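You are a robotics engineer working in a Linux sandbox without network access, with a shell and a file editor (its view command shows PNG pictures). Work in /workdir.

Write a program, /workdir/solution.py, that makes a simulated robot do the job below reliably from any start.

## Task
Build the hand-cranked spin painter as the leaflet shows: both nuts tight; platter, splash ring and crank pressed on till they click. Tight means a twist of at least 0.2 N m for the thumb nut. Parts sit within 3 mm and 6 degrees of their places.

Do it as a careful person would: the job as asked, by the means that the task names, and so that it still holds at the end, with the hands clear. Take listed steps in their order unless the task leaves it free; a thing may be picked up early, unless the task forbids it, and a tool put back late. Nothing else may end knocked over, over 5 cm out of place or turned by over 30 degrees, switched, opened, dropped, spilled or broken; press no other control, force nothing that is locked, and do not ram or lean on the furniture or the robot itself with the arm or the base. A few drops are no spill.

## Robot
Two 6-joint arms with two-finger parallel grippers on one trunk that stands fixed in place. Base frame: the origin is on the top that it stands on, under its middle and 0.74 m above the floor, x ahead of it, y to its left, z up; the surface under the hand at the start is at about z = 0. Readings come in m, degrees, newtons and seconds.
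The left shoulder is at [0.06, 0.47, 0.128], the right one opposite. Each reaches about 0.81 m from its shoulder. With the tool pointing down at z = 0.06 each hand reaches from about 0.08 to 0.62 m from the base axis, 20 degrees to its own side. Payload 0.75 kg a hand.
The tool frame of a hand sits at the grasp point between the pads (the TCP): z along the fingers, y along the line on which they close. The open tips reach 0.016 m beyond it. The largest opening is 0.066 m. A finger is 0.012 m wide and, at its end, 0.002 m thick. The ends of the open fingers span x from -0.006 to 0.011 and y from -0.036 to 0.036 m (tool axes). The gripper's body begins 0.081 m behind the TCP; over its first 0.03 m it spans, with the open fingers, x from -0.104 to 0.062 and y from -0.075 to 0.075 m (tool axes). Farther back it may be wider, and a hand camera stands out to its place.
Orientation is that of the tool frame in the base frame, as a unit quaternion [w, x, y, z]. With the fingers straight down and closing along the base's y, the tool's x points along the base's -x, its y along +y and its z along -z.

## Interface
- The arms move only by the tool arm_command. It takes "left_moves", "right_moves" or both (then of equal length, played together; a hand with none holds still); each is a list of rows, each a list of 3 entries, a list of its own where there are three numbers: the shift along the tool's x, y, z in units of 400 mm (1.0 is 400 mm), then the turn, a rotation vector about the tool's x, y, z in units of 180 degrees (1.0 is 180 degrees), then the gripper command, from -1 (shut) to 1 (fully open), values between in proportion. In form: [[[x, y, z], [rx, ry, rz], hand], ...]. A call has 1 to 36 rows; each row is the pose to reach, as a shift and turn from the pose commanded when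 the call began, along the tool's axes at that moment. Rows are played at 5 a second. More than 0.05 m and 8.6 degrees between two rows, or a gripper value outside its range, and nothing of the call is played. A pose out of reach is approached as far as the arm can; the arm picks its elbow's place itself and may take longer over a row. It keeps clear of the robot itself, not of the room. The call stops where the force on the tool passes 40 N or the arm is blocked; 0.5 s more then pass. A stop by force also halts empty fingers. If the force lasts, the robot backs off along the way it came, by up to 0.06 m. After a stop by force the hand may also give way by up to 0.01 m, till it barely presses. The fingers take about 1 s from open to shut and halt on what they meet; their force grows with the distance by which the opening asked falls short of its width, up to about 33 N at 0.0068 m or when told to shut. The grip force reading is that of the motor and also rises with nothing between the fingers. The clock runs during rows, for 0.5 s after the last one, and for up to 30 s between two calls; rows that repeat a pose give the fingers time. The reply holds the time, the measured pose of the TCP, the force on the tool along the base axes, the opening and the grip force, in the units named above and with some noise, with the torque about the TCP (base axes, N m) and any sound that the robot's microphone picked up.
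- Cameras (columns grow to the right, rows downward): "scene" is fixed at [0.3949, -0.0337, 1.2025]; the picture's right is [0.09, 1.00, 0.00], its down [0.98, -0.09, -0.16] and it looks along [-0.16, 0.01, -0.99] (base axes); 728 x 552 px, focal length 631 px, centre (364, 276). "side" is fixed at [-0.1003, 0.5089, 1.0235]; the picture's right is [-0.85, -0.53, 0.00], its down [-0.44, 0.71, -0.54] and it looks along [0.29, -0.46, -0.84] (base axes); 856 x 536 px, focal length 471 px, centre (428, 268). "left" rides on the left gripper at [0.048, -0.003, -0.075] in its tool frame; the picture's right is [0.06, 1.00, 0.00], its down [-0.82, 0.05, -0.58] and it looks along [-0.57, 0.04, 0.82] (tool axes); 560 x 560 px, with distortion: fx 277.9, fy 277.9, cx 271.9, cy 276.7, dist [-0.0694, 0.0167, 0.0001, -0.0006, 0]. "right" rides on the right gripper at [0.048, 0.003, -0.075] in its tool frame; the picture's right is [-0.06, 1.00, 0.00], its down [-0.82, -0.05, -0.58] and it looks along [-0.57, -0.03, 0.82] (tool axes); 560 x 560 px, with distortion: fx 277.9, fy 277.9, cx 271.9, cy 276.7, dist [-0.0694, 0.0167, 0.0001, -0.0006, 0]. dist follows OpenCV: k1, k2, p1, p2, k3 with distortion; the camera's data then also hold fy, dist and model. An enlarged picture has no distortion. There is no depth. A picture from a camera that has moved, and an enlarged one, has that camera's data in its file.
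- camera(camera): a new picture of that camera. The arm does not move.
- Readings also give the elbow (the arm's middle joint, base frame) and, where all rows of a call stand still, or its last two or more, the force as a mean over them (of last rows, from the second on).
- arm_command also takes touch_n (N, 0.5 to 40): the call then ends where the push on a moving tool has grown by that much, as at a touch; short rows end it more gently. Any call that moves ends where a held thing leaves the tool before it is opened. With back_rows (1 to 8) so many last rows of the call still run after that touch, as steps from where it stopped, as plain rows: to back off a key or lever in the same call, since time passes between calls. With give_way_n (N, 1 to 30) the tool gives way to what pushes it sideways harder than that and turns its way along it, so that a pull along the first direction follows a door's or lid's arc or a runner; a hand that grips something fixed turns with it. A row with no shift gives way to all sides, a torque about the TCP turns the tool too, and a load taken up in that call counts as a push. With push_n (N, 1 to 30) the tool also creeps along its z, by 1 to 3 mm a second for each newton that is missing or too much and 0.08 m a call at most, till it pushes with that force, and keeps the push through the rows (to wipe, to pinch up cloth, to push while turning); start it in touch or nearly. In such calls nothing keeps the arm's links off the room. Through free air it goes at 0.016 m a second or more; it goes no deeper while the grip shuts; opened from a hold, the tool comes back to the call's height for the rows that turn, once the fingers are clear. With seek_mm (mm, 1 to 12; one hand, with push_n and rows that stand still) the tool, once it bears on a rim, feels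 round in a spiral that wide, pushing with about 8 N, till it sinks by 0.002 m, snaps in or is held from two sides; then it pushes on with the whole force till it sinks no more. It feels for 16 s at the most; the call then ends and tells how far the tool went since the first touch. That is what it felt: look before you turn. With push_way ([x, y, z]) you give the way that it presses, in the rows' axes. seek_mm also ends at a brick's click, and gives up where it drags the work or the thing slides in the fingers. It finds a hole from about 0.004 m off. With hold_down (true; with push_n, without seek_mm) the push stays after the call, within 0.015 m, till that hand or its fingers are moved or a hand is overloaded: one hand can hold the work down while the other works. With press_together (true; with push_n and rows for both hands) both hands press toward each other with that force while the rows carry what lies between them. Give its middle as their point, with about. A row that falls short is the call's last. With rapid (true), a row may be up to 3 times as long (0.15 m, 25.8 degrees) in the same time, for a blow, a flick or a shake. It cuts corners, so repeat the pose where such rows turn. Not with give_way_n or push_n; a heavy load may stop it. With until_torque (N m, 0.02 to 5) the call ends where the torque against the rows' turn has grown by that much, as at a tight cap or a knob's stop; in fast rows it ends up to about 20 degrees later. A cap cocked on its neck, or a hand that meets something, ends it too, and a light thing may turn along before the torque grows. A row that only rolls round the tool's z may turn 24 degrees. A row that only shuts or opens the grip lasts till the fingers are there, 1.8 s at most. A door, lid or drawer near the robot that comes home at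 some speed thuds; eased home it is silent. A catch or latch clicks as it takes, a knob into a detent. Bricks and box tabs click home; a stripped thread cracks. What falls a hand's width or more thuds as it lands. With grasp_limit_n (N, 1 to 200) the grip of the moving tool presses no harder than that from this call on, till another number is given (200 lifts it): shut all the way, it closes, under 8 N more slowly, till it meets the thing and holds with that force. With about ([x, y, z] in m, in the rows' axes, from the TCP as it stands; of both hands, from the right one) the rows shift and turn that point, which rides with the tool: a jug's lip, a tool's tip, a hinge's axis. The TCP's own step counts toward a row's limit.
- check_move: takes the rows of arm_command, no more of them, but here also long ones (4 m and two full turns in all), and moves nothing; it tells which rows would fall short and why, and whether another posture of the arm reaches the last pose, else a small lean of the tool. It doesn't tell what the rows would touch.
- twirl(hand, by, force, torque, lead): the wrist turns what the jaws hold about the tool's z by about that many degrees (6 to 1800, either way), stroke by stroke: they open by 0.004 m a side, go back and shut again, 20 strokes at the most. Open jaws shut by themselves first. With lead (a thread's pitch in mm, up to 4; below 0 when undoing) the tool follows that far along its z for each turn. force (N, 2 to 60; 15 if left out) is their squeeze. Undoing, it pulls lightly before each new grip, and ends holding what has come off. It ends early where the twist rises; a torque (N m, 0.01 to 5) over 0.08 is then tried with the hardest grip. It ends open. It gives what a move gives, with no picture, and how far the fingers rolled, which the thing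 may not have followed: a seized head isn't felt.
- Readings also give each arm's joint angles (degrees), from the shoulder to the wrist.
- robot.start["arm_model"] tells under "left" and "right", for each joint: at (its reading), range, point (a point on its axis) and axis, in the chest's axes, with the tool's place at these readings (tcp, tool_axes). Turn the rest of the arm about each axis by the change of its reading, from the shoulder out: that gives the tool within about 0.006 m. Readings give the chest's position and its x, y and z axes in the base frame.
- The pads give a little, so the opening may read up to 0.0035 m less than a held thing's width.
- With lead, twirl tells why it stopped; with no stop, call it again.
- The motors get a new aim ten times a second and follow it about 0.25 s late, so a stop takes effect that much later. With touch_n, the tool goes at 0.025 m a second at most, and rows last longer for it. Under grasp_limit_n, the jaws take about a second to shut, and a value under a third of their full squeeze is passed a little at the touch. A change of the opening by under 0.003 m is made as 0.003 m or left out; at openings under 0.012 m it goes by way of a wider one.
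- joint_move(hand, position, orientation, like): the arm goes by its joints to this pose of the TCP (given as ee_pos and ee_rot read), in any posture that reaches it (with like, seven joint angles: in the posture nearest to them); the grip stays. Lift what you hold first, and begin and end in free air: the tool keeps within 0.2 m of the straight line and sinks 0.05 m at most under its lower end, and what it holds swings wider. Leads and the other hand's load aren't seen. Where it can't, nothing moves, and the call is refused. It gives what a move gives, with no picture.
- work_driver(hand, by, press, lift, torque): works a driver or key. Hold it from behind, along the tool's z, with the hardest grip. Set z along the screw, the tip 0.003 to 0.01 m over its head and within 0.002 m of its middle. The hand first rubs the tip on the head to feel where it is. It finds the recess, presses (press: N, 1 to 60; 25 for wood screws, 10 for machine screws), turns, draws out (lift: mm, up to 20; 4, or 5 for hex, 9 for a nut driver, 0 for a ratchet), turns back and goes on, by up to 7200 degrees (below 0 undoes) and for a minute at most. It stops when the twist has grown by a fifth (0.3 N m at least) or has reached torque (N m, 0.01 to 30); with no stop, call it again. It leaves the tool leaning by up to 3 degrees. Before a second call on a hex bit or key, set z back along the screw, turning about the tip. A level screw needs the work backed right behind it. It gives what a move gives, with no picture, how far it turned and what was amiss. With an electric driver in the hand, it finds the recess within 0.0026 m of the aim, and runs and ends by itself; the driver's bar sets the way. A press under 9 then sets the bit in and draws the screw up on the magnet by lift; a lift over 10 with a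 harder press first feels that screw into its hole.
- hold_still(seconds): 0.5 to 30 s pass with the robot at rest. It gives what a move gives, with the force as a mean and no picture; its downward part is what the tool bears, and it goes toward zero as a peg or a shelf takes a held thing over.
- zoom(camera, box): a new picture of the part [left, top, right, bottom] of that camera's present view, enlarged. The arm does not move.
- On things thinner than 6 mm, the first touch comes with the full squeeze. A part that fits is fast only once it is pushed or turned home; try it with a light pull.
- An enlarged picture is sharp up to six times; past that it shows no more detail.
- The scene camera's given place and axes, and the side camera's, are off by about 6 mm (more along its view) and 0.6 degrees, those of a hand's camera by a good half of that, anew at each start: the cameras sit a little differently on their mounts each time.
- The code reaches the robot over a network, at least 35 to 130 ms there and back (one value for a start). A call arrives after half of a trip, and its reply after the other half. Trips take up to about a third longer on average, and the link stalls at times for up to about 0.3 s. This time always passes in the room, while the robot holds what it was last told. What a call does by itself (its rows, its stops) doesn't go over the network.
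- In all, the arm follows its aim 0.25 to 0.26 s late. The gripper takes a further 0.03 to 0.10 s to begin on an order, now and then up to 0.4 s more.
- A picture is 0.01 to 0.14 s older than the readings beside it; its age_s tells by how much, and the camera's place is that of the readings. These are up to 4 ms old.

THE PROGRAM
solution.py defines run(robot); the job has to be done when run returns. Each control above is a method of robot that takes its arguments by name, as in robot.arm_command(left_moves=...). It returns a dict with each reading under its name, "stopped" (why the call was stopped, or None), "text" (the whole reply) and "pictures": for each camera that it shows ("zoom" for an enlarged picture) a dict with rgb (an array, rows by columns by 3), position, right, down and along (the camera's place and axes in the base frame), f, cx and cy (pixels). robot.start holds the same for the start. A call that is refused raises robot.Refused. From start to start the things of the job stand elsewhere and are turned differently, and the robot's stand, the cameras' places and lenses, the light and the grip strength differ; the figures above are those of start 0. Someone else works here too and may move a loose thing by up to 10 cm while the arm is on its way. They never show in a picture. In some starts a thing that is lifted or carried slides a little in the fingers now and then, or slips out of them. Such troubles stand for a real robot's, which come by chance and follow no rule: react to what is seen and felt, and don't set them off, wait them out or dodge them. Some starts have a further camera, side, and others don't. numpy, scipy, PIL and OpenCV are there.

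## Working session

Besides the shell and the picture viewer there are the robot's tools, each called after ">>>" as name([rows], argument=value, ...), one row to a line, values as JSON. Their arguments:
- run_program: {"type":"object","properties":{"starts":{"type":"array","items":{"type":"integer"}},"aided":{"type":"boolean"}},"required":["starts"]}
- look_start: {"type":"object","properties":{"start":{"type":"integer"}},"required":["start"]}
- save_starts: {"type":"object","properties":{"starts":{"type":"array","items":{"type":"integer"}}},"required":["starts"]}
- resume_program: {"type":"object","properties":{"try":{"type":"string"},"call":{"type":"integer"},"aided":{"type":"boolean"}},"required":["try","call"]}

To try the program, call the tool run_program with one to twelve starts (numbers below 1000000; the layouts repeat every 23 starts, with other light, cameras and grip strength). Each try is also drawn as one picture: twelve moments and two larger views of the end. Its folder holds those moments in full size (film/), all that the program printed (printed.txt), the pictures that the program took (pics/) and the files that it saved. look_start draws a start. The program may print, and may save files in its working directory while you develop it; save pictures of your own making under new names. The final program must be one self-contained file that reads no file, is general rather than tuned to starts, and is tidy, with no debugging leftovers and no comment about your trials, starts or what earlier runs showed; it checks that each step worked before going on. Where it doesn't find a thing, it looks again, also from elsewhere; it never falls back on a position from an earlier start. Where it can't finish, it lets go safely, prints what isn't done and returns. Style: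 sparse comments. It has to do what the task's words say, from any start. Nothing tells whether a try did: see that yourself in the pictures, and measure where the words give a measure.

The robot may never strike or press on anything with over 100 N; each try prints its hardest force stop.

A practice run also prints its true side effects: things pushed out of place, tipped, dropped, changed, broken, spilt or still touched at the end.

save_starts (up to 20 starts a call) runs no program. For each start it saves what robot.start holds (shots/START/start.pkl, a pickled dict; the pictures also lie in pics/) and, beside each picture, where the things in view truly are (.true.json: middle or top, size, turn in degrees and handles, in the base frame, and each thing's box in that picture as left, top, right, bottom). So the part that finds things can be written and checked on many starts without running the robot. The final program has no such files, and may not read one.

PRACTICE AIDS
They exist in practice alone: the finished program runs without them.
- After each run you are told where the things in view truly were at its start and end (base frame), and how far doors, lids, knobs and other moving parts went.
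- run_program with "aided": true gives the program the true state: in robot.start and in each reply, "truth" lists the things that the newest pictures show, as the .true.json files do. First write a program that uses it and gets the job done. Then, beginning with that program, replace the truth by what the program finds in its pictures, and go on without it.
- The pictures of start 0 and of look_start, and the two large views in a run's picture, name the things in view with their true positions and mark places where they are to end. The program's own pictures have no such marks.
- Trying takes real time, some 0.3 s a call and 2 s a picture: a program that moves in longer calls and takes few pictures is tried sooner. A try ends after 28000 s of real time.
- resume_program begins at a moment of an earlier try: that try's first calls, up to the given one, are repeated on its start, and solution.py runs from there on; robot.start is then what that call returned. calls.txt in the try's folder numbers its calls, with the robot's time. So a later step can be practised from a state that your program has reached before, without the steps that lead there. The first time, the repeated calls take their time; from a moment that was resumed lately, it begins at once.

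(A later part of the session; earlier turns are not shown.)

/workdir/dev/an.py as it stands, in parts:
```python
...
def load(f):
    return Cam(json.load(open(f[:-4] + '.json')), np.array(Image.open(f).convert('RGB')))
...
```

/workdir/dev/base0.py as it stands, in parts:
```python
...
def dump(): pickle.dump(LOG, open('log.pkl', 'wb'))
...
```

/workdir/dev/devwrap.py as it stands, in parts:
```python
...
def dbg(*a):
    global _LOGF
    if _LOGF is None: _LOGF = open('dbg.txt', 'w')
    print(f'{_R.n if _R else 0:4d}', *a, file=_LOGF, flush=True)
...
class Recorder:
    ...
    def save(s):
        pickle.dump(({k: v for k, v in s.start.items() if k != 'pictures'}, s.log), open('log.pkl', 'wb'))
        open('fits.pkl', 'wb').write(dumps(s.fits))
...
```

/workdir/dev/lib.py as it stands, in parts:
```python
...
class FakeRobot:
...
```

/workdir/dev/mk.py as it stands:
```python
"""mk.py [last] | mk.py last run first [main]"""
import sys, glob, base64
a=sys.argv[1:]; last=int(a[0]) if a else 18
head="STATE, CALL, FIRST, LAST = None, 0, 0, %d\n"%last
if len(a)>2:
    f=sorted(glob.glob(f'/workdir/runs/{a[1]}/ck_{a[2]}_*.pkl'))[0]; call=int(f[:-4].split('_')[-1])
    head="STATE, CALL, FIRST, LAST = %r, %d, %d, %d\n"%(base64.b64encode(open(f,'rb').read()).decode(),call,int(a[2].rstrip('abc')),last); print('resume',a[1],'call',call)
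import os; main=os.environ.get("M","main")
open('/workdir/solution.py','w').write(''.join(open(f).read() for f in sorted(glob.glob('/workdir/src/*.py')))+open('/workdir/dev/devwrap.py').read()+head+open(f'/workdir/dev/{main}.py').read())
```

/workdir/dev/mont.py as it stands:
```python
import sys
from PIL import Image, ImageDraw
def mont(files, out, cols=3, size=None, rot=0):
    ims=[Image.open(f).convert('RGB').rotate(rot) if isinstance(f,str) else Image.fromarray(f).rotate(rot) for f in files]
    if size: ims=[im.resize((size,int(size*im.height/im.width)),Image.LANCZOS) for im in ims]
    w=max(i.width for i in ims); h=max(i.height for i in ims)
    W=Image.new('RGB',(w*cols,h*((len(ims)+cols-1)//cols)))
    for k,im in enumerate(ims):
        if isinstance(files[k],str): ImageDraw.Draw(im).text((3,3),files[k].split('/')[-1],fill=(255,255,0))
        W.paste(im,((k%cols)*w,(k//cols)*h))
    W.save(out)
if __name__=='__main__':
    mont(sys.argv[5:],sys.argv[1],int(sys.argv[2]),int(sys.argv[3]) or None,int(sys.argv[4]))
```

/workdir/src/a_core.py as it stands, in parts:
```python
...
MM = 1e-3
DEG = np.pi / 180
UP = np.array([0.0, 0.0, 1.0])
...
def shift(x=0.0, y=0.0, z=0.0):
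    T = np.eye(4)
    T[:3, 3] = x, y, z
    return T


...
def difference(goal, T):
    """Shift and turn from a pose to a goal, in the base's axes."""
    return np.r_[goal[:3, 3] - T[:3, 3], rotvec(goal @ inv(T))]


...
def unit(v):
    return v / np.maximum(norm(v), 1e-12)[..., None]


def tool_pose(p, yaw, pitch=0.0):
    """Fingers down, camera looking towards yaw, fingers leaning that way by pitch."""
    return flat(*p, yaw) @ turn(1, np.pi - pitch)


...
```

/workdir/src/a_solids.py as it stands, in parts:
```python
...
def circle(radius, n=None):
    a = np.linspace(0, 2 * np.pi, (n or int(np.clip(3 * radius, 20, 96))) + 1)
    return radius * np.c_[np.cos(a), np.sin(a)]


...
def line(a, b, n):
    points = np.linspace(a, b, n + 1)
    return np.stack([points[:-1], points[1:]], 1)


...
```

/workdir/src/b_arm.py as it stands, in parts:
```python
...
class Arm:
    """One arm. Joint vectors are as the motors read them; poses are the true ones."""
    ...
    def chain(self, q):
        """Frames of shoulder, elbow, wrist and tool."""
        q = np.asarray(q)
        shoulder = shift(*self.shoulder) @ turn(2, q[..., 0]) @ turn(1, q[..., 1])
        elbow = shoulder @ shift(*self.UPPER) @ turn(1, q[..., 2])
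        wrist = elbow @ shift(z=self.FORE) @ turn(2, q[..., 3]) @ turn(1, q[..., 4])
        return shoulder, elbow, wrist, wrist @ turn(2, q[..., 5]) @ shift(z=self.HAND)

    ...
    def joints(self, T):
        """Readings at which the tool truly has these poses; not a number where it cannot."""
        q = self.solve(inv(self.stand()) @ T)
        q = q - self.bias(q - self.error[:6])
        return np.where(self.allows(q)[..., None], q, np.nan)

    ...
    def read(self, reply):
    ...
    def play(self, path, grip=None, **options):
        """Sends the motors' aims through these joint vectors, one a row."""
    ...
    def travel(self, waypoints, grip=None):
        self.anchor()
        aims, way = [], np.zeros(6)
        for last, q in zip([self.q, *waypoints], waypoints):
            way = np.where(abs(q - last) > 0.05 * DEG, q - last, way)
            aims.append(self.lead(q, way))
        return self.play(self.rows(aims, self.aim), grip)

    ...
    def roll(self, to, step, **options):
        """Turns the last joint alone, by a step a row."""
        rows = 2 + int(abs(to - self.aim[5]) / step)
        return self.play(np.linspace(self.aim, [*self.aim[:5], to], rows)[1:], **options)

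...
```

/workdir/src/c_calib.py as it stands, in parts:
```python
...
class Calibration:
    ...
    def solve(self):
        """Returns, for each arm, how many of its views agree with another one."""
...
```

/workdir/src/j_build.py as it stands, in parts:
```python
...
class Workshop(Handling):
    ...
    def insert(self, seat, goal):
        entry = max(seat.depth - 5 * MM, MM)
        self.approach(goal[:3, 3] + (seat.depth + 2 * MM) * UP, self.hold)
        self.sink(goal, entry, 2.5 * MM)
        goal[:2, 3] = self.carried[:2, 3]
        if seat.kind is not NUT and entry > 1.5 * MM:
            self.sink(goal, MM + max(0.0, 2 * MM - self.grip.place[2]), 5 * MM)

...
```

>>> run_program(starts=[0,5,6])

```text
start 0: the program ran to its end; ended at 347 s after 222 calls; force stops 0; side effects: none; picture: runs/028_start0/film.png
truly, at the start (base frame, m): spinner base middle [0.251, 0.03, 0.038], turned -91.0 degrees; axle collar middle [0.311, -0.302, 0.004], turned -151.0 degrees; axle collar middle [0.07, -0.038, 0.004], turned 64.0 degrees; axle collar middle [0.166, -0.306, 0.004], turned 166.0 degrees; large gear middle [0.402, -0.424, 0.026], turned -46.0 degrees; medium gear middle [0.0, -0.155, 0.013], turned 2.0 degrees; small gear middle [0.18, -0.247, 0.03], turned 178.0 degrees; bridge plate middle [0.36, 0.02, 0.02], turned -90.0 degrees; long spacer middle [0.109, -0.153, 0.018], turned 59.0 degrees; washer middle [0.425, -0.066, 0.014], turned -85.0 degrees; long spacer middle [0.285, -0.439, 0.018], turned 59.0 degrees; washer middle [0.43, -0.118, 0.014], turned -85.0 degrees; splash tub middle [0.283, 0.274, 0.028], turned -90.0 degrees; small blank canvas middle [0.057, 0.279, 0.009], turned -160.0 degrees; thumb nut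 middle [0.426, -0.181, 0.007], turned 162.0 degrees; thumb nut middle [0.438, 0.118, 0.007], turned 62.0 degrees
truly, at the end (base frame, m): spinner base middle [0.251, 0.03, 0.038], turned -91.0 degrees; axle collar middle [0.311, -0.302, 0.004], turned -151.0 degrees; axle collar middle [0.07, -0.038, 0.004], turned 64.0 degrees; axle collar middle [0.166, -0.306, 0.004], turned 166.0 degrees; large gear middle [0.402, -0.424, 0.026], turned -46.0 degrees; medium gear middle [0.0, -0.155, 0.013], turned 2.0 degrees; small gear middle [0.18, -0.247, 0.03], turned 178.0 degrees; bridge plate middle [0.36, 0.02, 0.02], turned -90.0 degrees; long spacer middle [0.109, -0.153, 0.018], turned 59.0 degrees; washer middle [0.425, -0.066, 0.014], turned -85.0 degrees; long spacer middle [0.285, -0.439, 0.018], turned 59.0 degrees; washer middle [0.43, -0.118, 0.014], turned -85.0 degrees; splash tub middle [0.283, 0.274, 0.028], turned -90.0 degrees; small blank canvas middle [0.057, 0.279, 0.009], turned -160.0 degrees; thumb nut middle [0.426, -0.181, 0.007], turned 162.0 degrees; thumb nut middle [0.438, 0.118, 0.007], turned 62.0 degrees

start 5: the program ran to its end; ended at 345 s after 222 calls; force stops 0; side effects: none; picture: runs/028_start5/film.png
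truly, at the start (base frame, m): spinner base middle [0.297, -0.089, 0.038], turned -89.0 degrees; axle collar middle [0.496, -0.288, 0.004], turned 1.0 degrees; axle collar middle [0.37, -0.518, 0.004], turned 38.0 degrees; axle collar middle [0.294, -0.48, 0.004], turned 55.0 degrees; large gear middle [0.573, -0.395, 0.026], turned 167.0 degrees; medium gear middle [0.433, -0.36, 0.013], turned 2.0 degrees; small gear middle [0.222, -0.383, 0.03], turned -179.0 degrees; bridge plate middle [0.425, -0.079, 0.02], turned -90.0 degrees; long spacer middle [0.315, -0.303, 0.018], turned -36.0 degrees; washer middle [0.494, -0.172, 0.014], turned -86.0 degrees; long spacer middle [0.169, -0.004, 0.018], turned 155.0 degrees; washer middle [0.498, -0.224, 0.014], turned -86.0 degrees; splash tub middle [0.274, 0.212, 0.028], turned -77.0 degrees; small blank canvas middle [0.06, 0.097, 0.009], turned 172.0 degrees; thumb nut middle [0.487, -0.013, 0.007], turned 151.0 degrees; thumb nut middle [0.384, 0.141, 0.007], turned 98.0 degrees
truly, at the end (base frame, m): spinner base middle [0.297, -0.089, 0.038], turned -89.0 degrees; axle collar middle [0.496, -0.288, 0.004], turned 1.0 degrees; axle collar middle [0.37, -0.518, 0.004], turned 38.0 degrees; axle collar middle [0.294, -0.48, 0.004], turned 55.0 degrees; large gear middle [0.573, -0.395, 0.026], turned 167.0 degrees; medium gear middle [0.433, -0.36, 0.013], turned 2.0 degrees; small gear middle [0.222, -0.383, 0.03], turned -179.0 degrees; bridge plate middle [0.425, -0.079, 0.02], turned -90.0 degrees; long spacer middle [0.315, -0.303, 0.018], turned -36.0 degrees; washer middle [0.494, -0.172, 0.014], turned -86.0 degrees; long spacer middle [0.169, -0.004, 0.018], turned 155.0 degrees; washer middle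 [0.498, -0.224, 0.014], turned -86.0 degrees; splash tub middle [0.274, 0.212, 0.028], turned -77.0 degrees; small blank canvas middle [0.06, 0.097, 0.009], turned 172.0 degrees; thumb nut middle [0.487, -0.013, 0.007], turned 151.0 degrees; thumb nut middle [0.384, 0.141, 0.007], turned 98.0 degrees

start 6: the program ran to its end; ended at 359 s after 222 calls; force stops 0; side effects: none; picture: runs/028_start6/film.png
truly, at the start (base frame, m): spinner base middle [0.282, 0.009, 0.038], turned -92.0 degrees; axle collar middle [0.039, -0.33, 0.004], turned 96.0 degrees; axle collar middle [0.273, -0.247, 0.004], turned 27.0 degrees; axle collar middle [0.521, -0.466, 0.004], turned -157.0 degrees; large gear middle [0.587, -0.304, 0.026], turned 134.0 degrees; medium gear middle [0.404, -0.393, 0.013], turned 0.0 degrees; small gear middle [0.178, -0.202, 0.03], turned -93.0 degrees; bridge plate middle [0.418, 0.033, 0.02], turned -90.0 degrees; long spacer middle [0.318, -0.224, 0.018], turned -164.0 degrees; washer middle [0.488, -0.113, 0.014], turned -79.0 degrees; long spacer middle [0.309, -0.298, 0.018], turned -129.0 degrees; washer middle [0.498, -0.164, 0.014], turned -79.0 degrees; splash tub middle [0.212, 0.284, 0.028], turned -107.0 degrees; small blank canvas middle [0.343, 0.493, 0.009], turned -29.0 degrees; thumb nut middle [0.106, 0.05, 0.007], turned -9.0 degrees; thumb nut middle [0.5, 0.121, 0.007], turned 31.0 degrees
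truly, at the end (base frame, m): spinner base middle [0.282, 0.009, 0.038], turned -92.0 degrees; axle collar middle [0.039, -0.33, 0.004], turned 96.0 degrees; axle collar middle [0.273, -0.247, 0.004], turned 27.0 degrees; axle collar middle [0.521, -0.466, 0.004], turned -157.0 degrees; large gear middle [0.587, -0.304, 0.026], turned 134.0 degrees; medium gear middle [0.404, -0.393, 0.013], turned 0.0 degrees; small gear middle [0.178, -0.202, 0.03], turned -93.0 degrees; bridge plate middle [0.418, 0.033, 0.02], turned -90.0 degrees; long spacer middle [0.318, -0.224, 0.018], turned -164.0 degrees; washer middle [0.488, -0.113, 0.014], turned -79.0 degrees; long spacer middle [0.309, -0.298, 0.018], turned -129.0 degrees; washer middle [0.498, -0.164, 0.014], turned -79.0 degrees; splash tub middle [0.212, 0.284, 0.028], turned -107.0 degrees; small blank canvas middle [0.343, 0.493, 0.009], turned -29.0 degrees; thumb nut middle [0.106, 0.05, 0.007], turned -9.0 degrees; thumb nut middle [0.5, 0.121, 0.007], turned 31.0 degrees
```

```bash
cd /workdir/dev; cat > h1.py <<'EOF'
import pickle,numpy as np,cv2,sys
np.set_printoptions(precision=2, suppress=True, linewidth=220)
W=330
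rows=[]
for s in (0,5,6):
    out=pickle.load(open(f'/workdir/runs/028_start{s}/x4.pkl','rb')); ims=[]
    for ax in (1,0,2):
        im=np.full((W,W+160,3),255,np.uint8); d=[o for o in out if o[0]=='step%d'%ax]
        for g in range(-8,9): cv2.line(im,(0,int(W/2-g*20)),(W+160,int(W/2-g*20)),(230,230,230)); cv2.line(im,(int(245+g*30),0),(int(245+g*30),W),(230,230,230))
        m=np.mean([o[2] for o in d],0)
        for c,col in enumerate([(255,0,0),(0,150,0),(0,0,255)]):
            P=np.array([(245+30*o[1][ax],W/2-20*(o[2][c]-m[c])) for o in d]).astype(np.int32)
            cv2.polylines(im,[P],False,col,1,cv2.LINE_AA)
            for p in P: cv2.circle(im,tuple(int(v) for v in p),2,col,-1)
        cv2.putText(im,f's{s} ax{ax} mean {m.round(1)}',(3,12),0,.45,(0,0,0)); ims.append(im)
    rows.append(np.hstack(ims))
    print(s)
    for o in out:
        if o[0] in('dith','still'): print(o[0],o[1],o[2]-o[1],o[3],o[4])
cv2.imwrite('/workdir/v/a.png',np.vstack(rows)[...,::-1])
EOF
python h1.py
```

```text
0
dith [ 0.04  1.35 -1.07] [-0.68  0.01 -8.19] [-0.06 -1.13 -0.13  0.11 -0.21 -0.27] [ 0.88 -0.39  0.13]
dith [ 1.35 -0.56 -0.23] [-0.58  0.23 -8.63] [-0.09 -1.17 -0.16  0.1  -0.16 -0.16] [-0.14 -0.07 -0.49]
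dith [ 0.98 -0.27  0.15] [-0.29  0.43 -9.01] [-0.12 -1.24 -0.14  0.11 -0.12 -0.12] [ 0.03  0.18 -0.79]
dith [-1.42  0.76  0.11] [-1.07  0.04 -8.97] [-0.06 -1.16 -0.26  0.11 -0.16 -0.26] [ 0.58 -0.13 -0.33]
dith [-0.51  0.87 -0.59] [-0.35  0.28 -8.87] [-0.11 -1.26 -0.1   0.13 -0.17 -0.15] [ 0.54  0.37 -0.1 ]
dith [-0.14 -1.1  -0.29] [-0.23  0.62 -8.37] [-0.15 -1.17 -0.1   0.11 -0.13 -0.14] [-1.09 -0.13 -0.56]
dith [-0.89 -0.71  0.75] [-0.04  0.94 -9.01] [-0.2  -1.27 -0.11  0.11 -0.09 -0.29] [ 1.66 -0.28  0.11]
dith [-0.66 -0.04  1.44] [-0.63  0.2  -8.5 ] [-0.09 -1.12 -0.21  0.11 -0.1  -0.18] [ 0.08 -0.39  0.1 ]
dith [1.38 0.67 0.12] [-0.48  0.12 -8.28] [-0.08 -1.13 -0.15  0.11 -0.13 -0.27] [ 0.18 -0.01 -0.47]
dith [-0.67 -1.02  1.41] [-0.83  0.12 -8.87] [-0.07 -1.12 -0.27  0.1  -0.08 -0.23] [-0.06 -0.11 -0.73]
dith [ 0.05 -1.15  0.37] [-0.27  0.53 -8.93] [-0.14 -1.23 -0.14  0.12 -0.11 -0.25] [ 1.46 -0.45 -0.4 ]
dith [0.83 0.34 1.25] [-0.42  0.39 -8.51] [-0.12 -1.21 -0.08  0.11 -0.23 -0.13] [-0.94  0.01 -1.44]
still [0.83 0.34 1.25] [-0.21  0.32 -8.31] [-0.11 -1.21 -0.05  0.12 -0.21 -0.13] [-0.92  0.11 -0.88]
still [0.83 0.34 1.25] [-0.14  0.24 -8.31] [-0.1  -1.21 -0.04  0.12 -0.2  -0.13] [ 1.15 -0.05  0.36]
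still [0.83 0.34 1.25] [-0.21  0.17 -8.31] [-0.07 -1.18 -0.08  0.09 -0.15 -0.13] [1.04 0.3  0.24]
still [0.83 0.34 1.25] [-0.21  0.17 -8.21] [-0.07 -1.17 -0.08  0.09 -0.15 -0.13] [0.95 0.35 0.05]
5
dith [ 0.04  1.35 -1.07] [-0.77  0.05 -7.38] [ 0.04 -0.99 -0.15 -0.09 -0.2   0.13] [0.78 0.12 0.55]
dith [ 1.35 -0.56 -0.23] [-0.66  0.83 -8.21] [-0.08 -1.02 -0.27 -0.09 -0.04 -0.06] [ 0.64 -0.38  0.05]
dith [ 0.98 -0.27  0.15] [-1.22  0.19 -9.09] [ 0.03 -1.16 -0.26 -0.11 -0.23 -0.02] [-0.69  0.09 -1.28]
dith [-1.42  0.76  0.11] [-0.87  0.5  -7.86] [-0.04 -1.05 -0.17 -0.08 -0.22 -0.06] [-0.45 -0.06 -0.84]
dith [-0.51  0.87 -0.59] [-0.5   0.39 -7.55] [ 0.   -1.01 -0.16 -0.12 -0.12  0.06] [-1.67  0.06 -1.  ]
dith [-0.14 -1.1  -0.29] [-0.66  0.73 -8.05] [-0.06 -1.06 -0.19 -0.09 -0.14 -0.05] [-0.65  0.44 -0.41]
dith [-0.89 -0.71  0.75] [-0.48  0.91 -7.89] [-0.09 -1.01 -0.22 -0.09 -0.03 -0.09] [ 0.69 -0.18  0.15]
dith [-0.66 -0.04  1.44] [-0.28 -0.18 -7.99] [ 0.08 -1.08 -0.16 -0.11 -0.08  0.02] [-0.69 -0.47  0.02]
dith [1.38 0.67 0.12] [-0.91  0.79 -7.87] [-0.08 -1.05 -0.16 -0.09 -0.24 -0.08] [-0.59 -0.05 -0.05]
dith [-0.67 -1.02  1.41] [-1.05  0.58 -8.45] [-0.04 -1.08 -0.25 -0.09 -0.19 -0.03] [-1.22  0.14 -1.01]
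dith [ 0.05 -1.15  0.37] [-0.71  0.36 -8.51] [ 0.   -1.13 -0.19 -0.11 -0.16 -0.05] [-0.18  0.11  0.2 ]
dith [0.83 0.34 1.25] [-1.35  0.71 -8.7 ] [-0.05 -1.02 -0.36 -0.1  -0.11 -0.03] [-0.79 -0.06 -1.08]
still [0.83 0.34 1.25] [-1.21  0.71 -8.5 ] [-0.05 -1.03 -0.31 -0.1  -0.14 -0.03] [-0.78 -0.16 -0.91]
still [0.83 0.34 1.25] [-1.14  0.78 -8.3 ] [-0.06 -1.02 -0.29 -0.11 -0.14 -0.03] [-0.52 -0.07 -0.86]
still [0.83 0.34 1.25] [-0.92  0.56 -8.1 ] [-0.04 -1.01 -0.26 -0.1  -0.12 -0.03] [-0.4   0.11 -0.57]
still [0.83 0.34 1.25] [-0.85  0.63 -8.  ] [-0.05 -1.01 -0.25 -0.1  -0.12 -0.03] [-0.3  -0.25 -0.55]
6
dith [ 0.04  1.35 -1.07] [-1.26  0.97 -8.28] [-0.16 -0.91 -0.43  0.01  0.03 -0.17] [-1.68  0.19 -1.27]
dith [ 1.35 -0.56 -0.23] [-1.51  0.69 -8.01] [-0.1  -0.84 -0.47 -0.01  0.02 -0.06] [-0.26  0.19 -0.47]
dith [ 0.98 -0.27  0.15] [-0.51  0.75 -6.69] [-0.12 -0.83 -0.22  0.01 -0.02 -0.12] [-2.02  0.19 -0.31]
dith [-1.42  0.76  0.11] [-1.08  0.57 -7.86] [-0.08 -0.79 -0.51 -0.    0.22 -0.06] [-1.06 -0.1  -0.25]
dith [-0.51  0.87 -0.59] [-0.86 -0.1  -8.85] [ 0.02 -0.98 -0.46 -0.01  0.17  0.06] [ 0.01 -0.49 -0.55]
dith [-0.14 -1.1  -0.29] [ 0.05  1.01 -8.55] [-0.16 -1.04 -0.32  0.01  0.23 -0.15] [ 1.47 -0.01  0.9 ]
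dith [-0.89 -0.71  0.75] [-1.61  0.77 -9.49] [-0.12 -0.99 -0.57 -0.    0.09 -0.09] [-0.91  0.   -1.21]
dith [-0.66 -0.04  1.44] [-0.99  1.65 -8.19] [-0.26 -0.93 -0.38  0.02  0.03 -0.18] [-1.75  0.16 -1.18]
dith [1.38 0.67 0.12] [-0.7   1.01 -7.67] [-0.16 -0.98 -0.22  0.02 -0.1  -0.08] [ 1.04 -0.09 -0.39]
dith [-0.67 -1.02  1.41] [-0.56  0.51 -8.65] [-0.1  -1.   -0.4   0.03  0.16 -0.13] [ 0.12 -0.45 -0.63]
dith [ 0.05 -1.15  0.37] [-0.64  1.28 -8.91] [-0.21 -1.03 -0.39  0.04  0.14 -0.25] [-2.74 -0.18 -1.67]
dith [0.83 0.34 1.25] [-1.84  0.21 -9.3 ] [-0.04 -0.93 -0.6   0.01  0.07 -0.03] [ 0.33 -0.22 -0.34]
still [0.83 0.34 1.25] [-1.77  0.28 -9.2 ] [-0.04 -0.9  -0.62  0.    0.13 -0.03] [ 0.35 -0.08 -0.25]
still [0.83 0.34 1.25] [-1.7   0.21 -9.  ] [-0.04 -0.86 -0.63  0.01  0.16 -0.03] [ 0.44  0.1  -0.03]
still [0.83 0.34 1.25] [-1.63  0.28 -8.9 ] [-0.04 -0.86 -0.62  0.    0.17 -0.03] [ 0.23  0.12 -0.21]
still [0.83 0.34 1.25] [-1.56  0.21 -8.8 ] [-0.04 -0.85 -0.6   0.01  0.17 -0.03] [ 0.47  0.2  -0.18]
```

View /workdir/v/a.png

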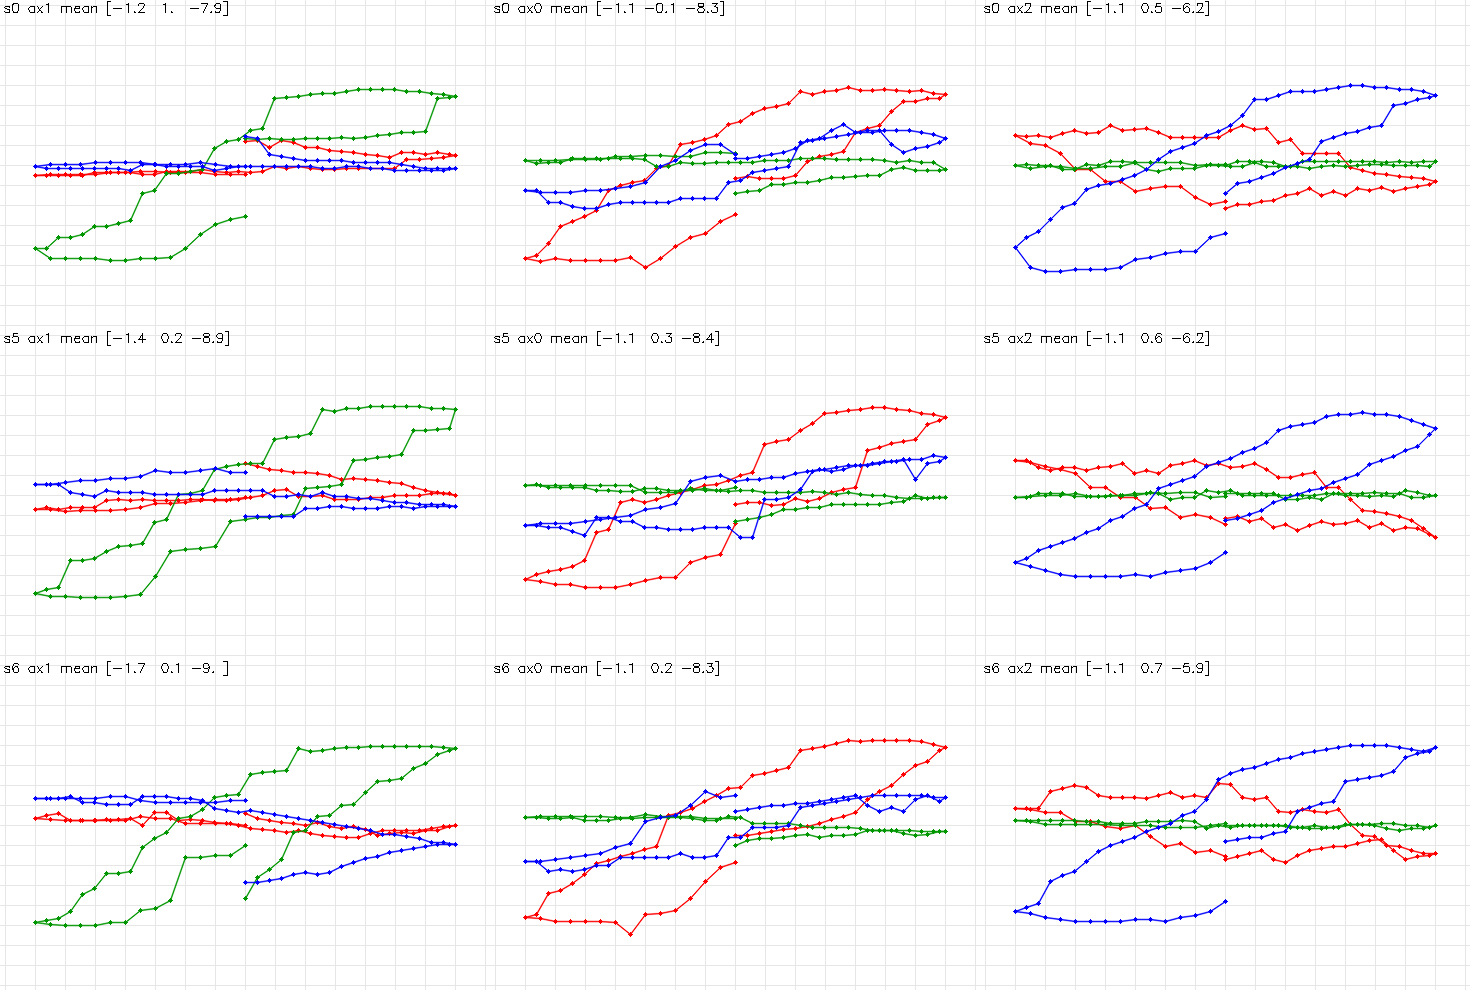

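```bash
cd /workdir/dev; cat > x4.py <<'EOF'

def run(robot):
    robot = Recorder(robot); out = []
    try:
        arm = Arm(robot, "left")
        p0 = np.array([0.33, 0.2, 0.16]); o = unit((p0 - arm.shoulder) * (1, 1, 0)); t = np.cross(UP, o); R = np.array([o, t, UP])
        arm.travel([arm.joints(tool_pose(p0, np.arctan2(o[1], o[0]) + 0.6))], 0.0)
        A0 = arm.chain(arm.aim)[-1]; q0 = arm.aim.copy()
        def rec(tag, v):
            r = arm.reply
            out.append((tag, v, R @ (np.array(r['left_ee_pos']) - A0[:3, 3]) / MM, (arm.q - q0) / DEG, R @ arm.force, R @ r['left_ft_torque'], time.time(), robot.t))
        def dither():
            a = np.linspace(6, 1, 21)
            arm.play(arm.solve(np.array([shift(*(np.array(d) * MM) @ R) for d in [a[i] * np.array([np.cos(i * np.pi / 2), np.sin(i * np.pi / 2), 0]) for i in range(21)] + [np.zeros(3)]]) @ A0))
        seq = [*np.arange(0, 0.9, 0.07), *np.arange(0.9, -0.9, -0.07), *np.arange(-0.9, 0.01, 0.1)]
        for mode in ('plain', 'roll', 'joint'):
            for j in (3, 4):
                dither()
                for v in seq:
                    q = q0.copy(); q[j] += v * DEG
                    if mode == 'plain': arm.play([q])
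                    if mode == 'roll': arm.play([q + (0, 0, 0, 0, 0, 1.0 * DEG), q])
                    if mode == 'joint':
                        T = arm.chain(q)[-1]; arm.aim = q
                        arm.read(robot.joint_move(hand='left', position=T[:3, 3].tolist(), orientation=np.roll(Rotation.from_matrix(T[:3, :3]).as_quat(), 1).tolist()))
                    rec(mode + str(j), v)
    except Exception:
        dbg(traceback.format_exc()); print(traceback.format_exc()[-300:])
    finally:
        pickle.dump(out, open('x4.pkl', 'wb')); robot.save()
EOF
M=x4 python mk.py
cat > h1.py <<'EOF'
import pickle,numpy as np,cv2,sys,glob
np.set_printoptions(precision=2, suppress=True, linewidth=220)
W=260
rows=[]
for f in sorted(glob.glob(f'/workdir/runs/{sys.argv[1]}_*/x4.pkl')):
  out=pickle.load(open(f,'rb'))
  print((out[-1][6]-out[0][6]), out[-1][7]-out[0][7], len(out))
  for j in (3,4):
    ims=[]
    for mode in ('plain','roll','joint'):
        im=np.full((W,490,3),255,np.uint8); d=[o for o in out if o[0]==mode+str(j)]
        for g in range(-8,9): cv2.line(im,(0,int(W/2-g*30)),(490,int(W/2-g*30)),(230,230,230)); cv2.line(im,(int(245+g*70),0),(int(245+g*70),W),(230,230,230))
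        if d:
          m=np.mean([o[2] for o in d],0)
          for c,col in enumerate([(255,0,0),(0,150,0),(0,0,255)]):
            P=np.array([(245+70*o[1]*3.49,W/2-30*(o[2][c]-m[c])) for o in d]).astype(np.int32)
            cv2.polylines(im,[P],False,col,1,cv2.LINE_AA)
            for p in P: cv2.circle(im,tuple(int(v) for v in p),2,col,-1)
          cv2.putText(im,f'{f[-20:-7]} {mode} J{j+1} mean {m.round(1)}',(3,12),0,.45,(0,0,0))
        ims.append(im)
    rows.append(np.hstack(ims))
cv2.imwrite('/workdir/v/a.png',np.vstack(rows)[...,::-1])
EOF
```

```text
(no output)
```

>>> run_program(starts=[0,6])

```text
start 0: the program ran to its end; ended at 281 s after 302 calls; force stops 0; side effects: none; picture: runs/029_start0/film.png
truly, at the start (base frame, m): spinner base middle [0.251, 0.03, 0.038], turned -91.0 degrees; axle collar middle [0.311, -0.302, 0.004], turned -151.0 degrees; axle collar middle [0.07, -0.038, 0.004], turned 64.0 degrees; axle collar middle [0.166, -0.306, 0.004], turned 166.0 degrees; large gear middle [0.402, -0.424, 0.026], turned -46.0 degrees; medium gear middle [0.0, -0.155, 0.013], turned 2.0 degrees; small gear middle [0.18, -0.247, 0.03], turned 178.0 degrees; bridge plate middle [0.36, 0.02, 0.02], turned -90.0 degrees; long spacer middle [0.109, -0.153, 0.018], turned 59.0 degrees; washer middle [0.425, -0.066, 0.014], turned -85.0 degrees; long spacer middle [0.285, -0.439, 0.018], turned 59.0 degrees; washer middle [0.43, -0.118, 0.014], turned -85.0 degrees; splash tub middle [0.283, 0.274, 0.028], turned -90.0 degrees; small blank canvas middle [0.057, 0.279, 0.009], turned -160.0 degrees; thumb nut middle [0.426, -0.181, 0.007], turned 162.0 degrees; thumb nut middle [0.438, 0.118, 0.007], turned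 62.0 degrees
truly, at the end (base frame, m): spinner base middle [0.251, 0.03, 0.038], turned -91.0 degrees; axle collar middle [0.311, -0.302, 0.004], turned -151.0 degrees; axle collar middle [0.07, -0.038, 0.004], turned 64.0 degrees; axle collar middle [0.166, -0.306, 0.004], turned 166.0 degrees; large gear middle [0.402, -0.424, 0.026], turned -46.0 degrees; medium gear middle [0.0, -0.155, 0.013], turned 2.0 degrees; small gear middle [0.18, -0.247, 0.03], turned 178.0 degrees; bridge plate middle [0.36, 0.02, 0.02], turned -90.0 degrees; long spacer middle [0.109, -0.153, 0.018], turned 59.0 degrees; washer middle [0.425, -0.066, 0.014], turned -85.0 degrees; long spacer middle [0.285, -0.439, 0.018], turned 59.0 degrees; washer middle [0.43, -0.118, 0.014], turned -85.0 degrees; splash tub middle [0.283, 0.274, 0.028], turned -90.0 degrees; small blank canvas middle [0.057, 0.279, 0.009], turned -160.0 degrees; thumb nut middle [0.426, -0.181, 0.007], turned 162.0 degrees; thumb nut middle [0.438, 0.118, 0.007], turned 62.0 degrees

start 6: the program ran to its end; ended at 300 s after 302 calls; force stops 0; side effects: none; picture: runs/029_start6/film.png
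truly, at the start (base frame, m): spinner base middle [0.282, 0.009, 0.038], turned -92.0 degrees; axle collar middle [0.039, -0.33, 0.004], turned 96.0 degrees; axle collar middle [0.273, -0.247, 0.004], turned 27.0 degrees; axle collar middle [0.521, -0.466, 0.004], turned -157.0 degrees; large gear middle [0.587, -0.304, 0.026], turned 134.0 degrees; medium gear middle [0.404, -0.393, 0.013], turned 0.0 degrees; small gear middle [0.178, -0.202, 0.03], turned -93.0 degrees; bridge plate middle [0.418, 0.033, 0.02], turned -90.0 degrees; long spacer middle [0.318, -0.224, 0.018], turned -164.0 degrees; washer middle [0.488, -0.113, 0.014], turned -79.0 degrees; long spacer middle [0.309, -0.298, 0.018], turned -129.0 degrees; washer middle [0.498, -0.164, 0.014], turned -79.0 degrees; splash tub middle [0.212, 0.284, 0.028], turned -107.0 degrees; small blank canvas middle [0.343, 0.493, 0.009], turned -29.0 degrees; thumb nut middle [0.106, 0.05, 0.007], turned -9.0 degrees; thumb nut middle [0.5, 0.121, 0.007], turned 31.0 degrees
truly, at the end (base frame, m): spinner base middle [0.282, 0.009, 0.038], turned -92.0 degrees; axle collar middle [0.039, -0.33, 0.004], turned 96.0 degrees; axle collar middle [0.273, -0.247, 0.004], turned 27.0 degrees; axle collar middle [0.521, -0.466, 0.004], turned -157.0 degrees; large gear middle [0.587, -0.304, 0.026], turned 134.0 degrees; medium gear middle [0.404, -0.393, 0.013], turned 0.0 degrees; small gear middle [0.178, -0.202, 0.03], turned -93.0 degrees; bridge plate middle [0.418, 0.033, 0.02], turned -90.0 degrees; long spacer middle [0.318, -0.224, 0.018], turned -164.0 degrees; washer middle [0.488, -0.113, 0.014], turned -79.0 degrees; long spacer middle [0.309, -0.298, 0.018], turned -129.0 degrees; washer middle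 [0.498, -0.164, 0.014], turned -79.0 degrees; splash tub middle [0.212, 0.284, 0.028], turned -107.0 degrees; small blank canvas middle [0.343, 0.493, 0.009], turned -29.0 degrees; thumb nut middle [0.106, 0.05, 0.007], turned -9.0 degrees; thumb nut middle [0.5, 0.121, 0.007], turned 31.0 degrees
```

```bash
cd /workdir/dev; python h1.py 029
```

```text
154.91289830207825 273.5 294
163.86640524864197 291.5 294
```

View /workdir/v/a.png

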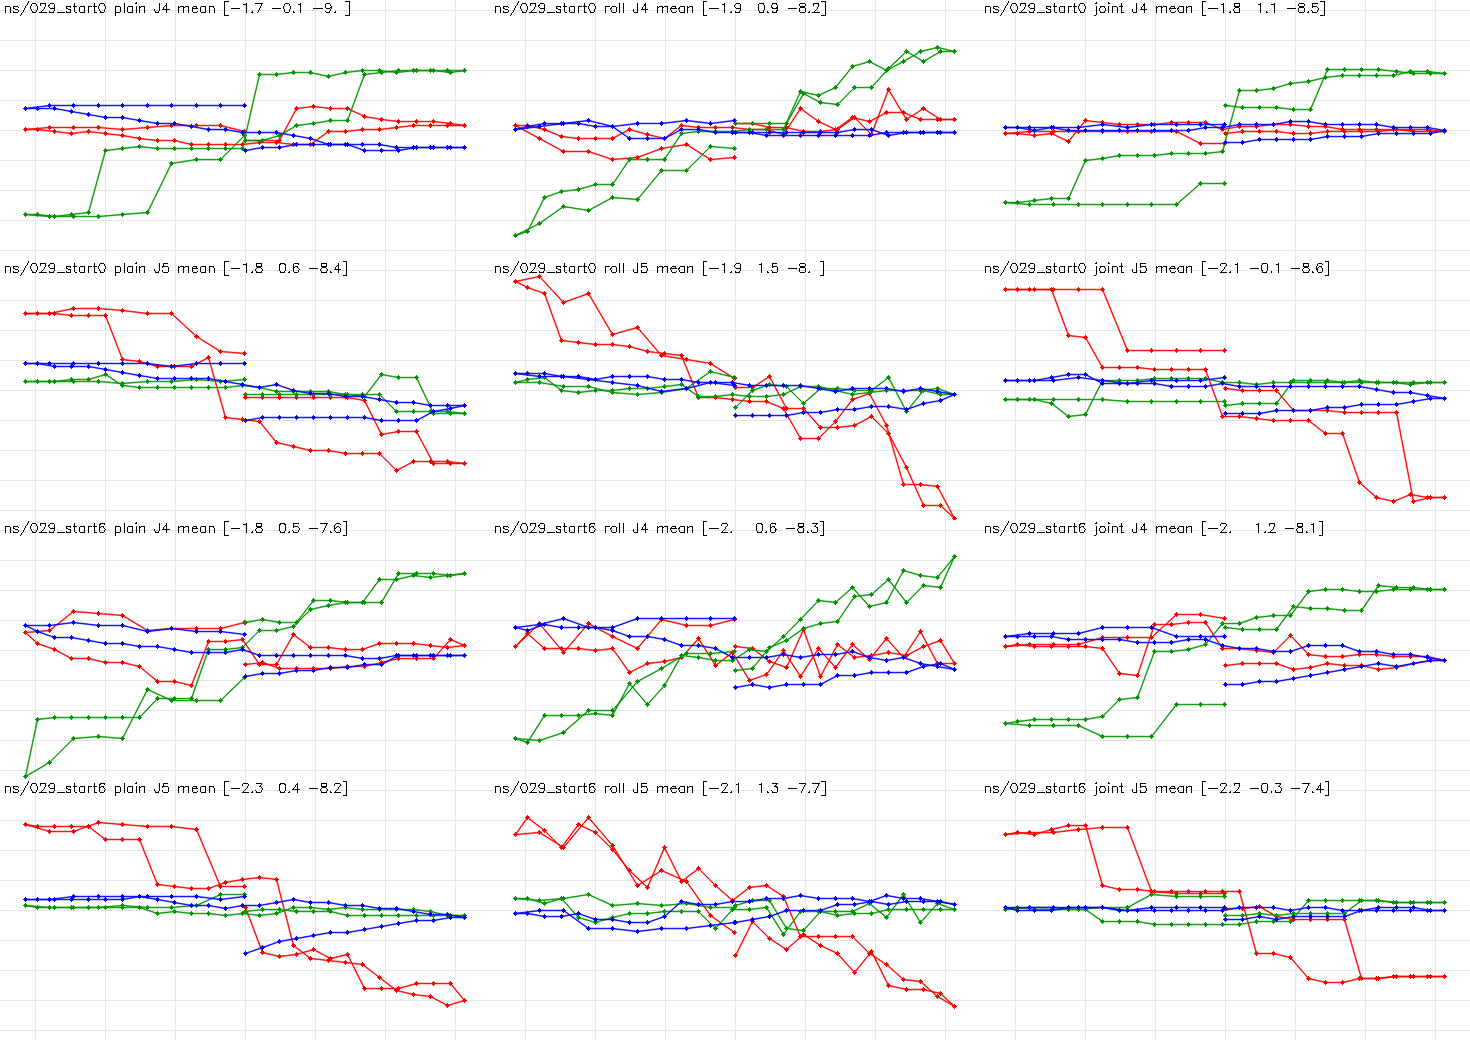

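```bash
cd /workdir/dev; cat > h2.py <<'EOF'
import sys; sys.path.insert(0,'/workdir/dev')
from lib import *
run=sys.argv[1]
rb=FakeRobot('/workdir/runs/'+run); arm=Arm(rb,'left')
a,b=int(sys.argv[2]),int(sys.argv[3])
A=None
for i,(n,kw,r) in enumerate(rb.log):
    if not a<=i<=b: continue
    arm.read(r); F=arm.chain(arm.q+arm.PROBES)[-1]; J=np.array([difference(T,F[0]) for T in F[1:]]).T/1e-5
    tau=-J.T@np.r_[r['left_force'],r['left_ft_torque']]
    if A is None: A=arm.q
    print(i,n[:3],(arm.q-A)/DEG,tau)
EOF
python h2.py 029_start0 1 42; python h2.py 029_start0 101 130
```

```text
1 arm [0. 0. 0. 0. 0. 0.] [-0.07  0.21  1.4  -0.06  0.85  0.02]
2 arm [-0.44 -0.09  1.   -0.02 -0.7   0.1 ] [ 0.07 -0.51  0.04 -0.02  0.32 -0.05]
3 arm [-0.44 -0.09  1.   -0.02 -0.7   0.1 ] [-0.18 -0.15  0.21 -0.08  0.23  0.02]
4 arm [-0.44 -0.1   1.   -0.02 -0.7   0.1 ] [ 0.   -0.09  0.26  0.04  0.15  0.02]
5 arm [-0.43 -0.1   1.   -0.01 -0.7   0.1 ] [-0.08 -0.12  0.18 -0.03  0.15  0.02]
6 arm [-0.43 -0.09  0.96  0.09 -0.94  0.1 ] [ 0.17 -0.43  0.43  0.1   0.49 -0.01]
7 arm [-0.46 -0.11  0.98  0.17 -1.01  0.1 ] [ 0.18 -0.14  0.72  0.17  0.49  0.03]
8 arm [-0.45 -0.12  0.99  0.18 -1.    0.1 ] [0.48 0.02 0.99 0.25 0.62 0.03]
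9 arm [-0.45 -0.12  0.99  0.18 -1.    0.1 ] [-0.15 -0.05  0.8  -0.04  0.51  0.04]
10 arm [-0.43 -0.11  1.03  0.59 -0.97  0.1 ] [ 0.54 -0.03  0.6   0.25  0.4  -0.03]
11 arm [-0.46 -0.12  1.04  0.67 -0.96  0.1 ] [-0.13  0.23  0.81 -0.06  0.4  -0.03]
12 arm [-0.45 -0.17  1.1   0.67 -1.02  0.1 ] [-0.05 -0.05  0.36 -0.06  0.27 -0.06]
13 arm [-0.45 -0.18  1.09  0.67 -1.01  0.1 ] [-0.22 -0.11  0.15 -0.06  0.16 -0.  ]
14 arm [-0.45 -0.18  1.09  0.67 -1.01  0.1 ] [-0.26  0.01  0.86 -0.11  0.55  0.02]
15 arm [-0.46 -0.19  1.1   0.67 -1.01  0.1 ] [ 0.07 -0.23  0.53  0.08  0.48  0.01]
16 arm [-0.45 -0.19  1.11  0.67 -1.    0.1 ] [-0.33 -0.07  0.72 -0.18  0.51 -0.02]
17 arm [-0.45 -0.19  1.11  0.67 -1.    0.1 ] [ 0.06 -0.19  0.67  0.07  0.51 -0.03]
18 arm [-0.45 -0.19  1.11  0.67 -1.    0.1 ] [-0.08  0.    1.01 -0.03  0.69 -0.03]
19 arm [-0.45 -0.19  1.11  0.67 -1.    0.1 ] [-0.25 -0.18  0.68 -0.1   0.55  0.01]
20 arm [-0.46 -0.2   1.12  0.67 -0.99  0.1 ] [ 0.07  0.04  0.57  0.05  0.36 -0.04]
21 arm [-0.45 -0.21  1.12  0.67 -0.98  0.1 ] [-0.2   0.22  0.87 -0.09  0.44  0.01]
22 arm [-0.45 -0.21  1.12  0.67 -0.98  0.1 ] [-0.14  0.02  0.7  -0.06  0.45 -0.02]
23 arm [-0.46 -0.22  1.13  0.67 -0.97  0.1 ] [ 0.1   0.28  0.72  0.06  0.34 -0.02]
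24 arm [-0.43 -0.22  1.13  0.58 -0.97  0.1 ] [ 0.01  0.09  0.92 -0.03  0.58 -0.01]
25 arm [-0.42 -0.25  1.13  0.59 -0.86  0.1 ] [ 0.19 -0.31 -0.21  0.04  0.11 -0.03]
26 arm [-0.42 -0.26  1.12  0.59 -0.85  0.1 ] [ 0.08 -0.09 -0.08  0.01  0.04  0.  ]
27 arm [-0.43 -0.26  1.11  0.59 -0.86  0.1 ] [-0.2   0.11  0.25 -0.14  0.06  0.01]
28 arm [-0.43 -0.29  1.13  0.59 -0.88  0.1 ] [ 0.1  -0.13  0.28 -0.05  0.22 -0.07]
29 arm [-0.44 -0.29  1.14 -0.12 -0.88  0.2 ] [ 0.22 -0.23  0.1   0.09  0.21  0.02]
30 arm [-0.44 -0.28  1.1  -0.12 -0.81  0.2 ] [ 0.4  -0.39 -0.2   0.21  0.07  0.  ]
31 arm [-0.44 -0.28  1.1  -0.12 -0.81  0.2 ] [-0.03 -0.23 -0.07 -0.06  0.11  0.  ]
32 arm [-0.44 -0.29  1.09 -0.12 -0.81  0.2 ] [-0.13 -0.75 -1.32 -0.02 -0.45  0.03]
33 arm [-0.44 -0.29  1.08 -0.12 -0.82  0.2 ] [-0.18 -0.38 -0.66 -0.06 -0.2  -0.  ]
34 arm [-0.44 -0.29  1.08 -0.12 -0.82  0.1 ] [-0.24 -0.64 -0.7  -0.16 -0.1  -0.05]
35 arm [-0.43 -0.29  1.06 -0.11 -0.83  0.1 ] [ 0.23 -0.36 -0.6   0.07 -0.17 -0.04]
36 arm [-0.44 -0.28  1.02 -0.12 -0.8  -0.1 ] [ 0.13 -0.22  0.21 -0.01  0.3  -0.08]
37 arm [-0.45 -0.27  1.01 -0.12 -0.81 -0.2 ] [-0.14  0.11 -0.07 -0.11 -0.16 -0.05]
38 arm [-0.45 -0.3   1.03 -0.72 -0.85 -0.1 ] [ 0.34 -0.42 -0.52  0.13 -0.06  0.01]
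39 arm [-0.41 -0.29  1.01 -0.81 -0.8  -0.1 ] [ 0.28 -0.   -0.06  0.16 -0.05  0.02]
40 arm [-0.42 -0.3   0.99 -0.81 -0.81 -0.1 ] [0.1  0.18 0.22 0.1  0.06 0.01]
41 arm [-0.41 -0.29  0.99 -0.81 -0.81 -0.1 ] [ 0.18 -0.45 -0.34  0.11  0.01 -0.02]
42 arm [-0.41 -0.29  0.99 -0.81 -0.81 -0.1 ] [-0.09 -0.08 -0.25 -0.01 -0.15  0.01]
101 arm [0. 0. 0. 0. 0. 0.] [0.18 0.1  0.69 0.08 0.37 0.01]
102 arm [0.02 0.03 0.1  0.01 0.18 0.1 ] [-0.28  0.08  0.73 -0.16  0.46 -0.02]
103 arm [0.02 0.   0.14 0.01 0.16 0.4 ] [-0.16 -0.01  0.74 -0.15  0.51 -0.03]
104 arm [0.02 0.   0.14 0.01 0.16 0.4 ] [-0.25 -0.18  0.36 -0.22  0.34 -0.05]
105 arm [ 0.02 -0.01  0.15  0.01  0.17  0.5 ] [-0.27 -0.02  0.75 -0.18  0.52 -0.05]
106 arm [ 0.08 -0.01  0.15 -0.11  0.17  0.5 ] [ 0.3  -0.21 -0.16  0.1   0.02 -0.03]
107 arm [0.01 0.01 0.13 0.31 0.25 0.2 ] [ 0.14  0.22  0.74 -0.02  0.34 -0.06]
108 arm [-0.02 -0.02  0.17  0.29  0.19  0.4 ] [-0.02 -0.43  0.48 -0.08  0.59 -0.03]
109 arm [ 0.04 -0.01  0.16  0.17  0.18  0.7 ] [ 0.18 -0.02  0.03  0.03  0.05 -0.02]
110 arm [-0.   -0.02  0.15  0.4   0.07  0.2 ] [ 0.15 -0.16  0.27  0.1   0.3  -0.02]
111 arm [ 0.02 -0.03  0.16  0.36  0.23  0.4 ] [ 0.23 -0.09  0.15  0.05  0.13 -0.04]
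112 arm [ 0.06 -0.01  0.17  0.48 -0.22  0.4 ] [-0.37  0.15  0.85 -0.19  0.54  0.  ]
113 arm [ 0.02 -0.04  0.18  0.71  0.05  0.3 ] [ 0.08 -0.06 -0.05  0.08  0.04  0.  ]
114 arm [ 0.02 -0.04  0.18  0.61 -0.05  0.4 ] [-0.27  0.34  1.11 -0.24  0.51 -0.08]
115 arm [ 0.02 -0.04  0.18  0.71  0.05  0.3 ] [-0.07 -0.    0.53 -0.16  0.38 -0.09]
116 arm [ 0.02 -0.04  0.18  0.71  0.05  0.3 ] [ 0.13 -0.13  0.85  0.06  0.61  0.04]
117 arm [-0.01 -0.04  0.18  0.8   0.05  0.2 ] [-0.14 -0.28  0.05 -0.08  0.2  -0.05]
118 arm [-0.02 -0.04  0.18  0.79  0.05  0.3 ] [ 0.18  0.23  0.59  0.05  0.26 -0.04]
119 arm [-0.02 -0.05  0.2   0.69 -0.03  0.2 ] [-0.14 -0.23  0.43 -0.16  0.35 -0.05]
120 arm [-0.02 -0.07  0.23  0.59 -0.09  0.1 ] [-0.01  0.28  1.72 -0.06  1.   -0.07]
121 arm [-0.02 -0.11  0.3   0.69 -0.1   0.3 ] [-0.    0.01  0.07  0.01  0.12 -0.05]
122 arm [ 0.   -0.09  0.28  0.6  -0.12  0.5 ] [-0.07  0.41  0.97 -0.11  0.41 -0.06]
123 arm [-0.04 -0.1   0.29  0.48 -0.01  0.1 ] [-0.13 -0.34 -0.05 -0.07  0.23 -0.06]
124 arm [-0.03 -0.11  0.3   0.38 -0.1   0.3 ] [-0.17  0.41  1.07 -0.13  0.46 -0.04]
125 arm [-0.02 -0.07  0.25  0.39 -0.15  0.5 ] [ 0.18  0.25  1.18  0.04  0.6  -0.02]
126 arm [-0.01 -0.11  0.3  -0.    0.01  0.7 ] [ 0.02 -0.07 -0.15 -0.04 -0.07 -0.05]
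127 arm [-0.01 -0.1   0.29 -0.   -0.01  0.6 ] [ 0.5  -0.07  0.3   0.15  0.18 -0.07]
128 arm [-0.01 -0.11  0.28 -0.   -0.    0.6 ] [-0.22  0.12  0.02 -0.2  -0.02 -0.05]
129 arm [-0.02 -0.11  0.28 -0.01 -0.01  0.5 ] [ 0.16 -0.16  0.2   0.04  0.16 -0.08]
130 arm [-0.02 -0.13  0.3  -0.01 -0.04  0.3 ] [-0.12 -0.18  0.67 -0.13  0.54 -0.04]
```

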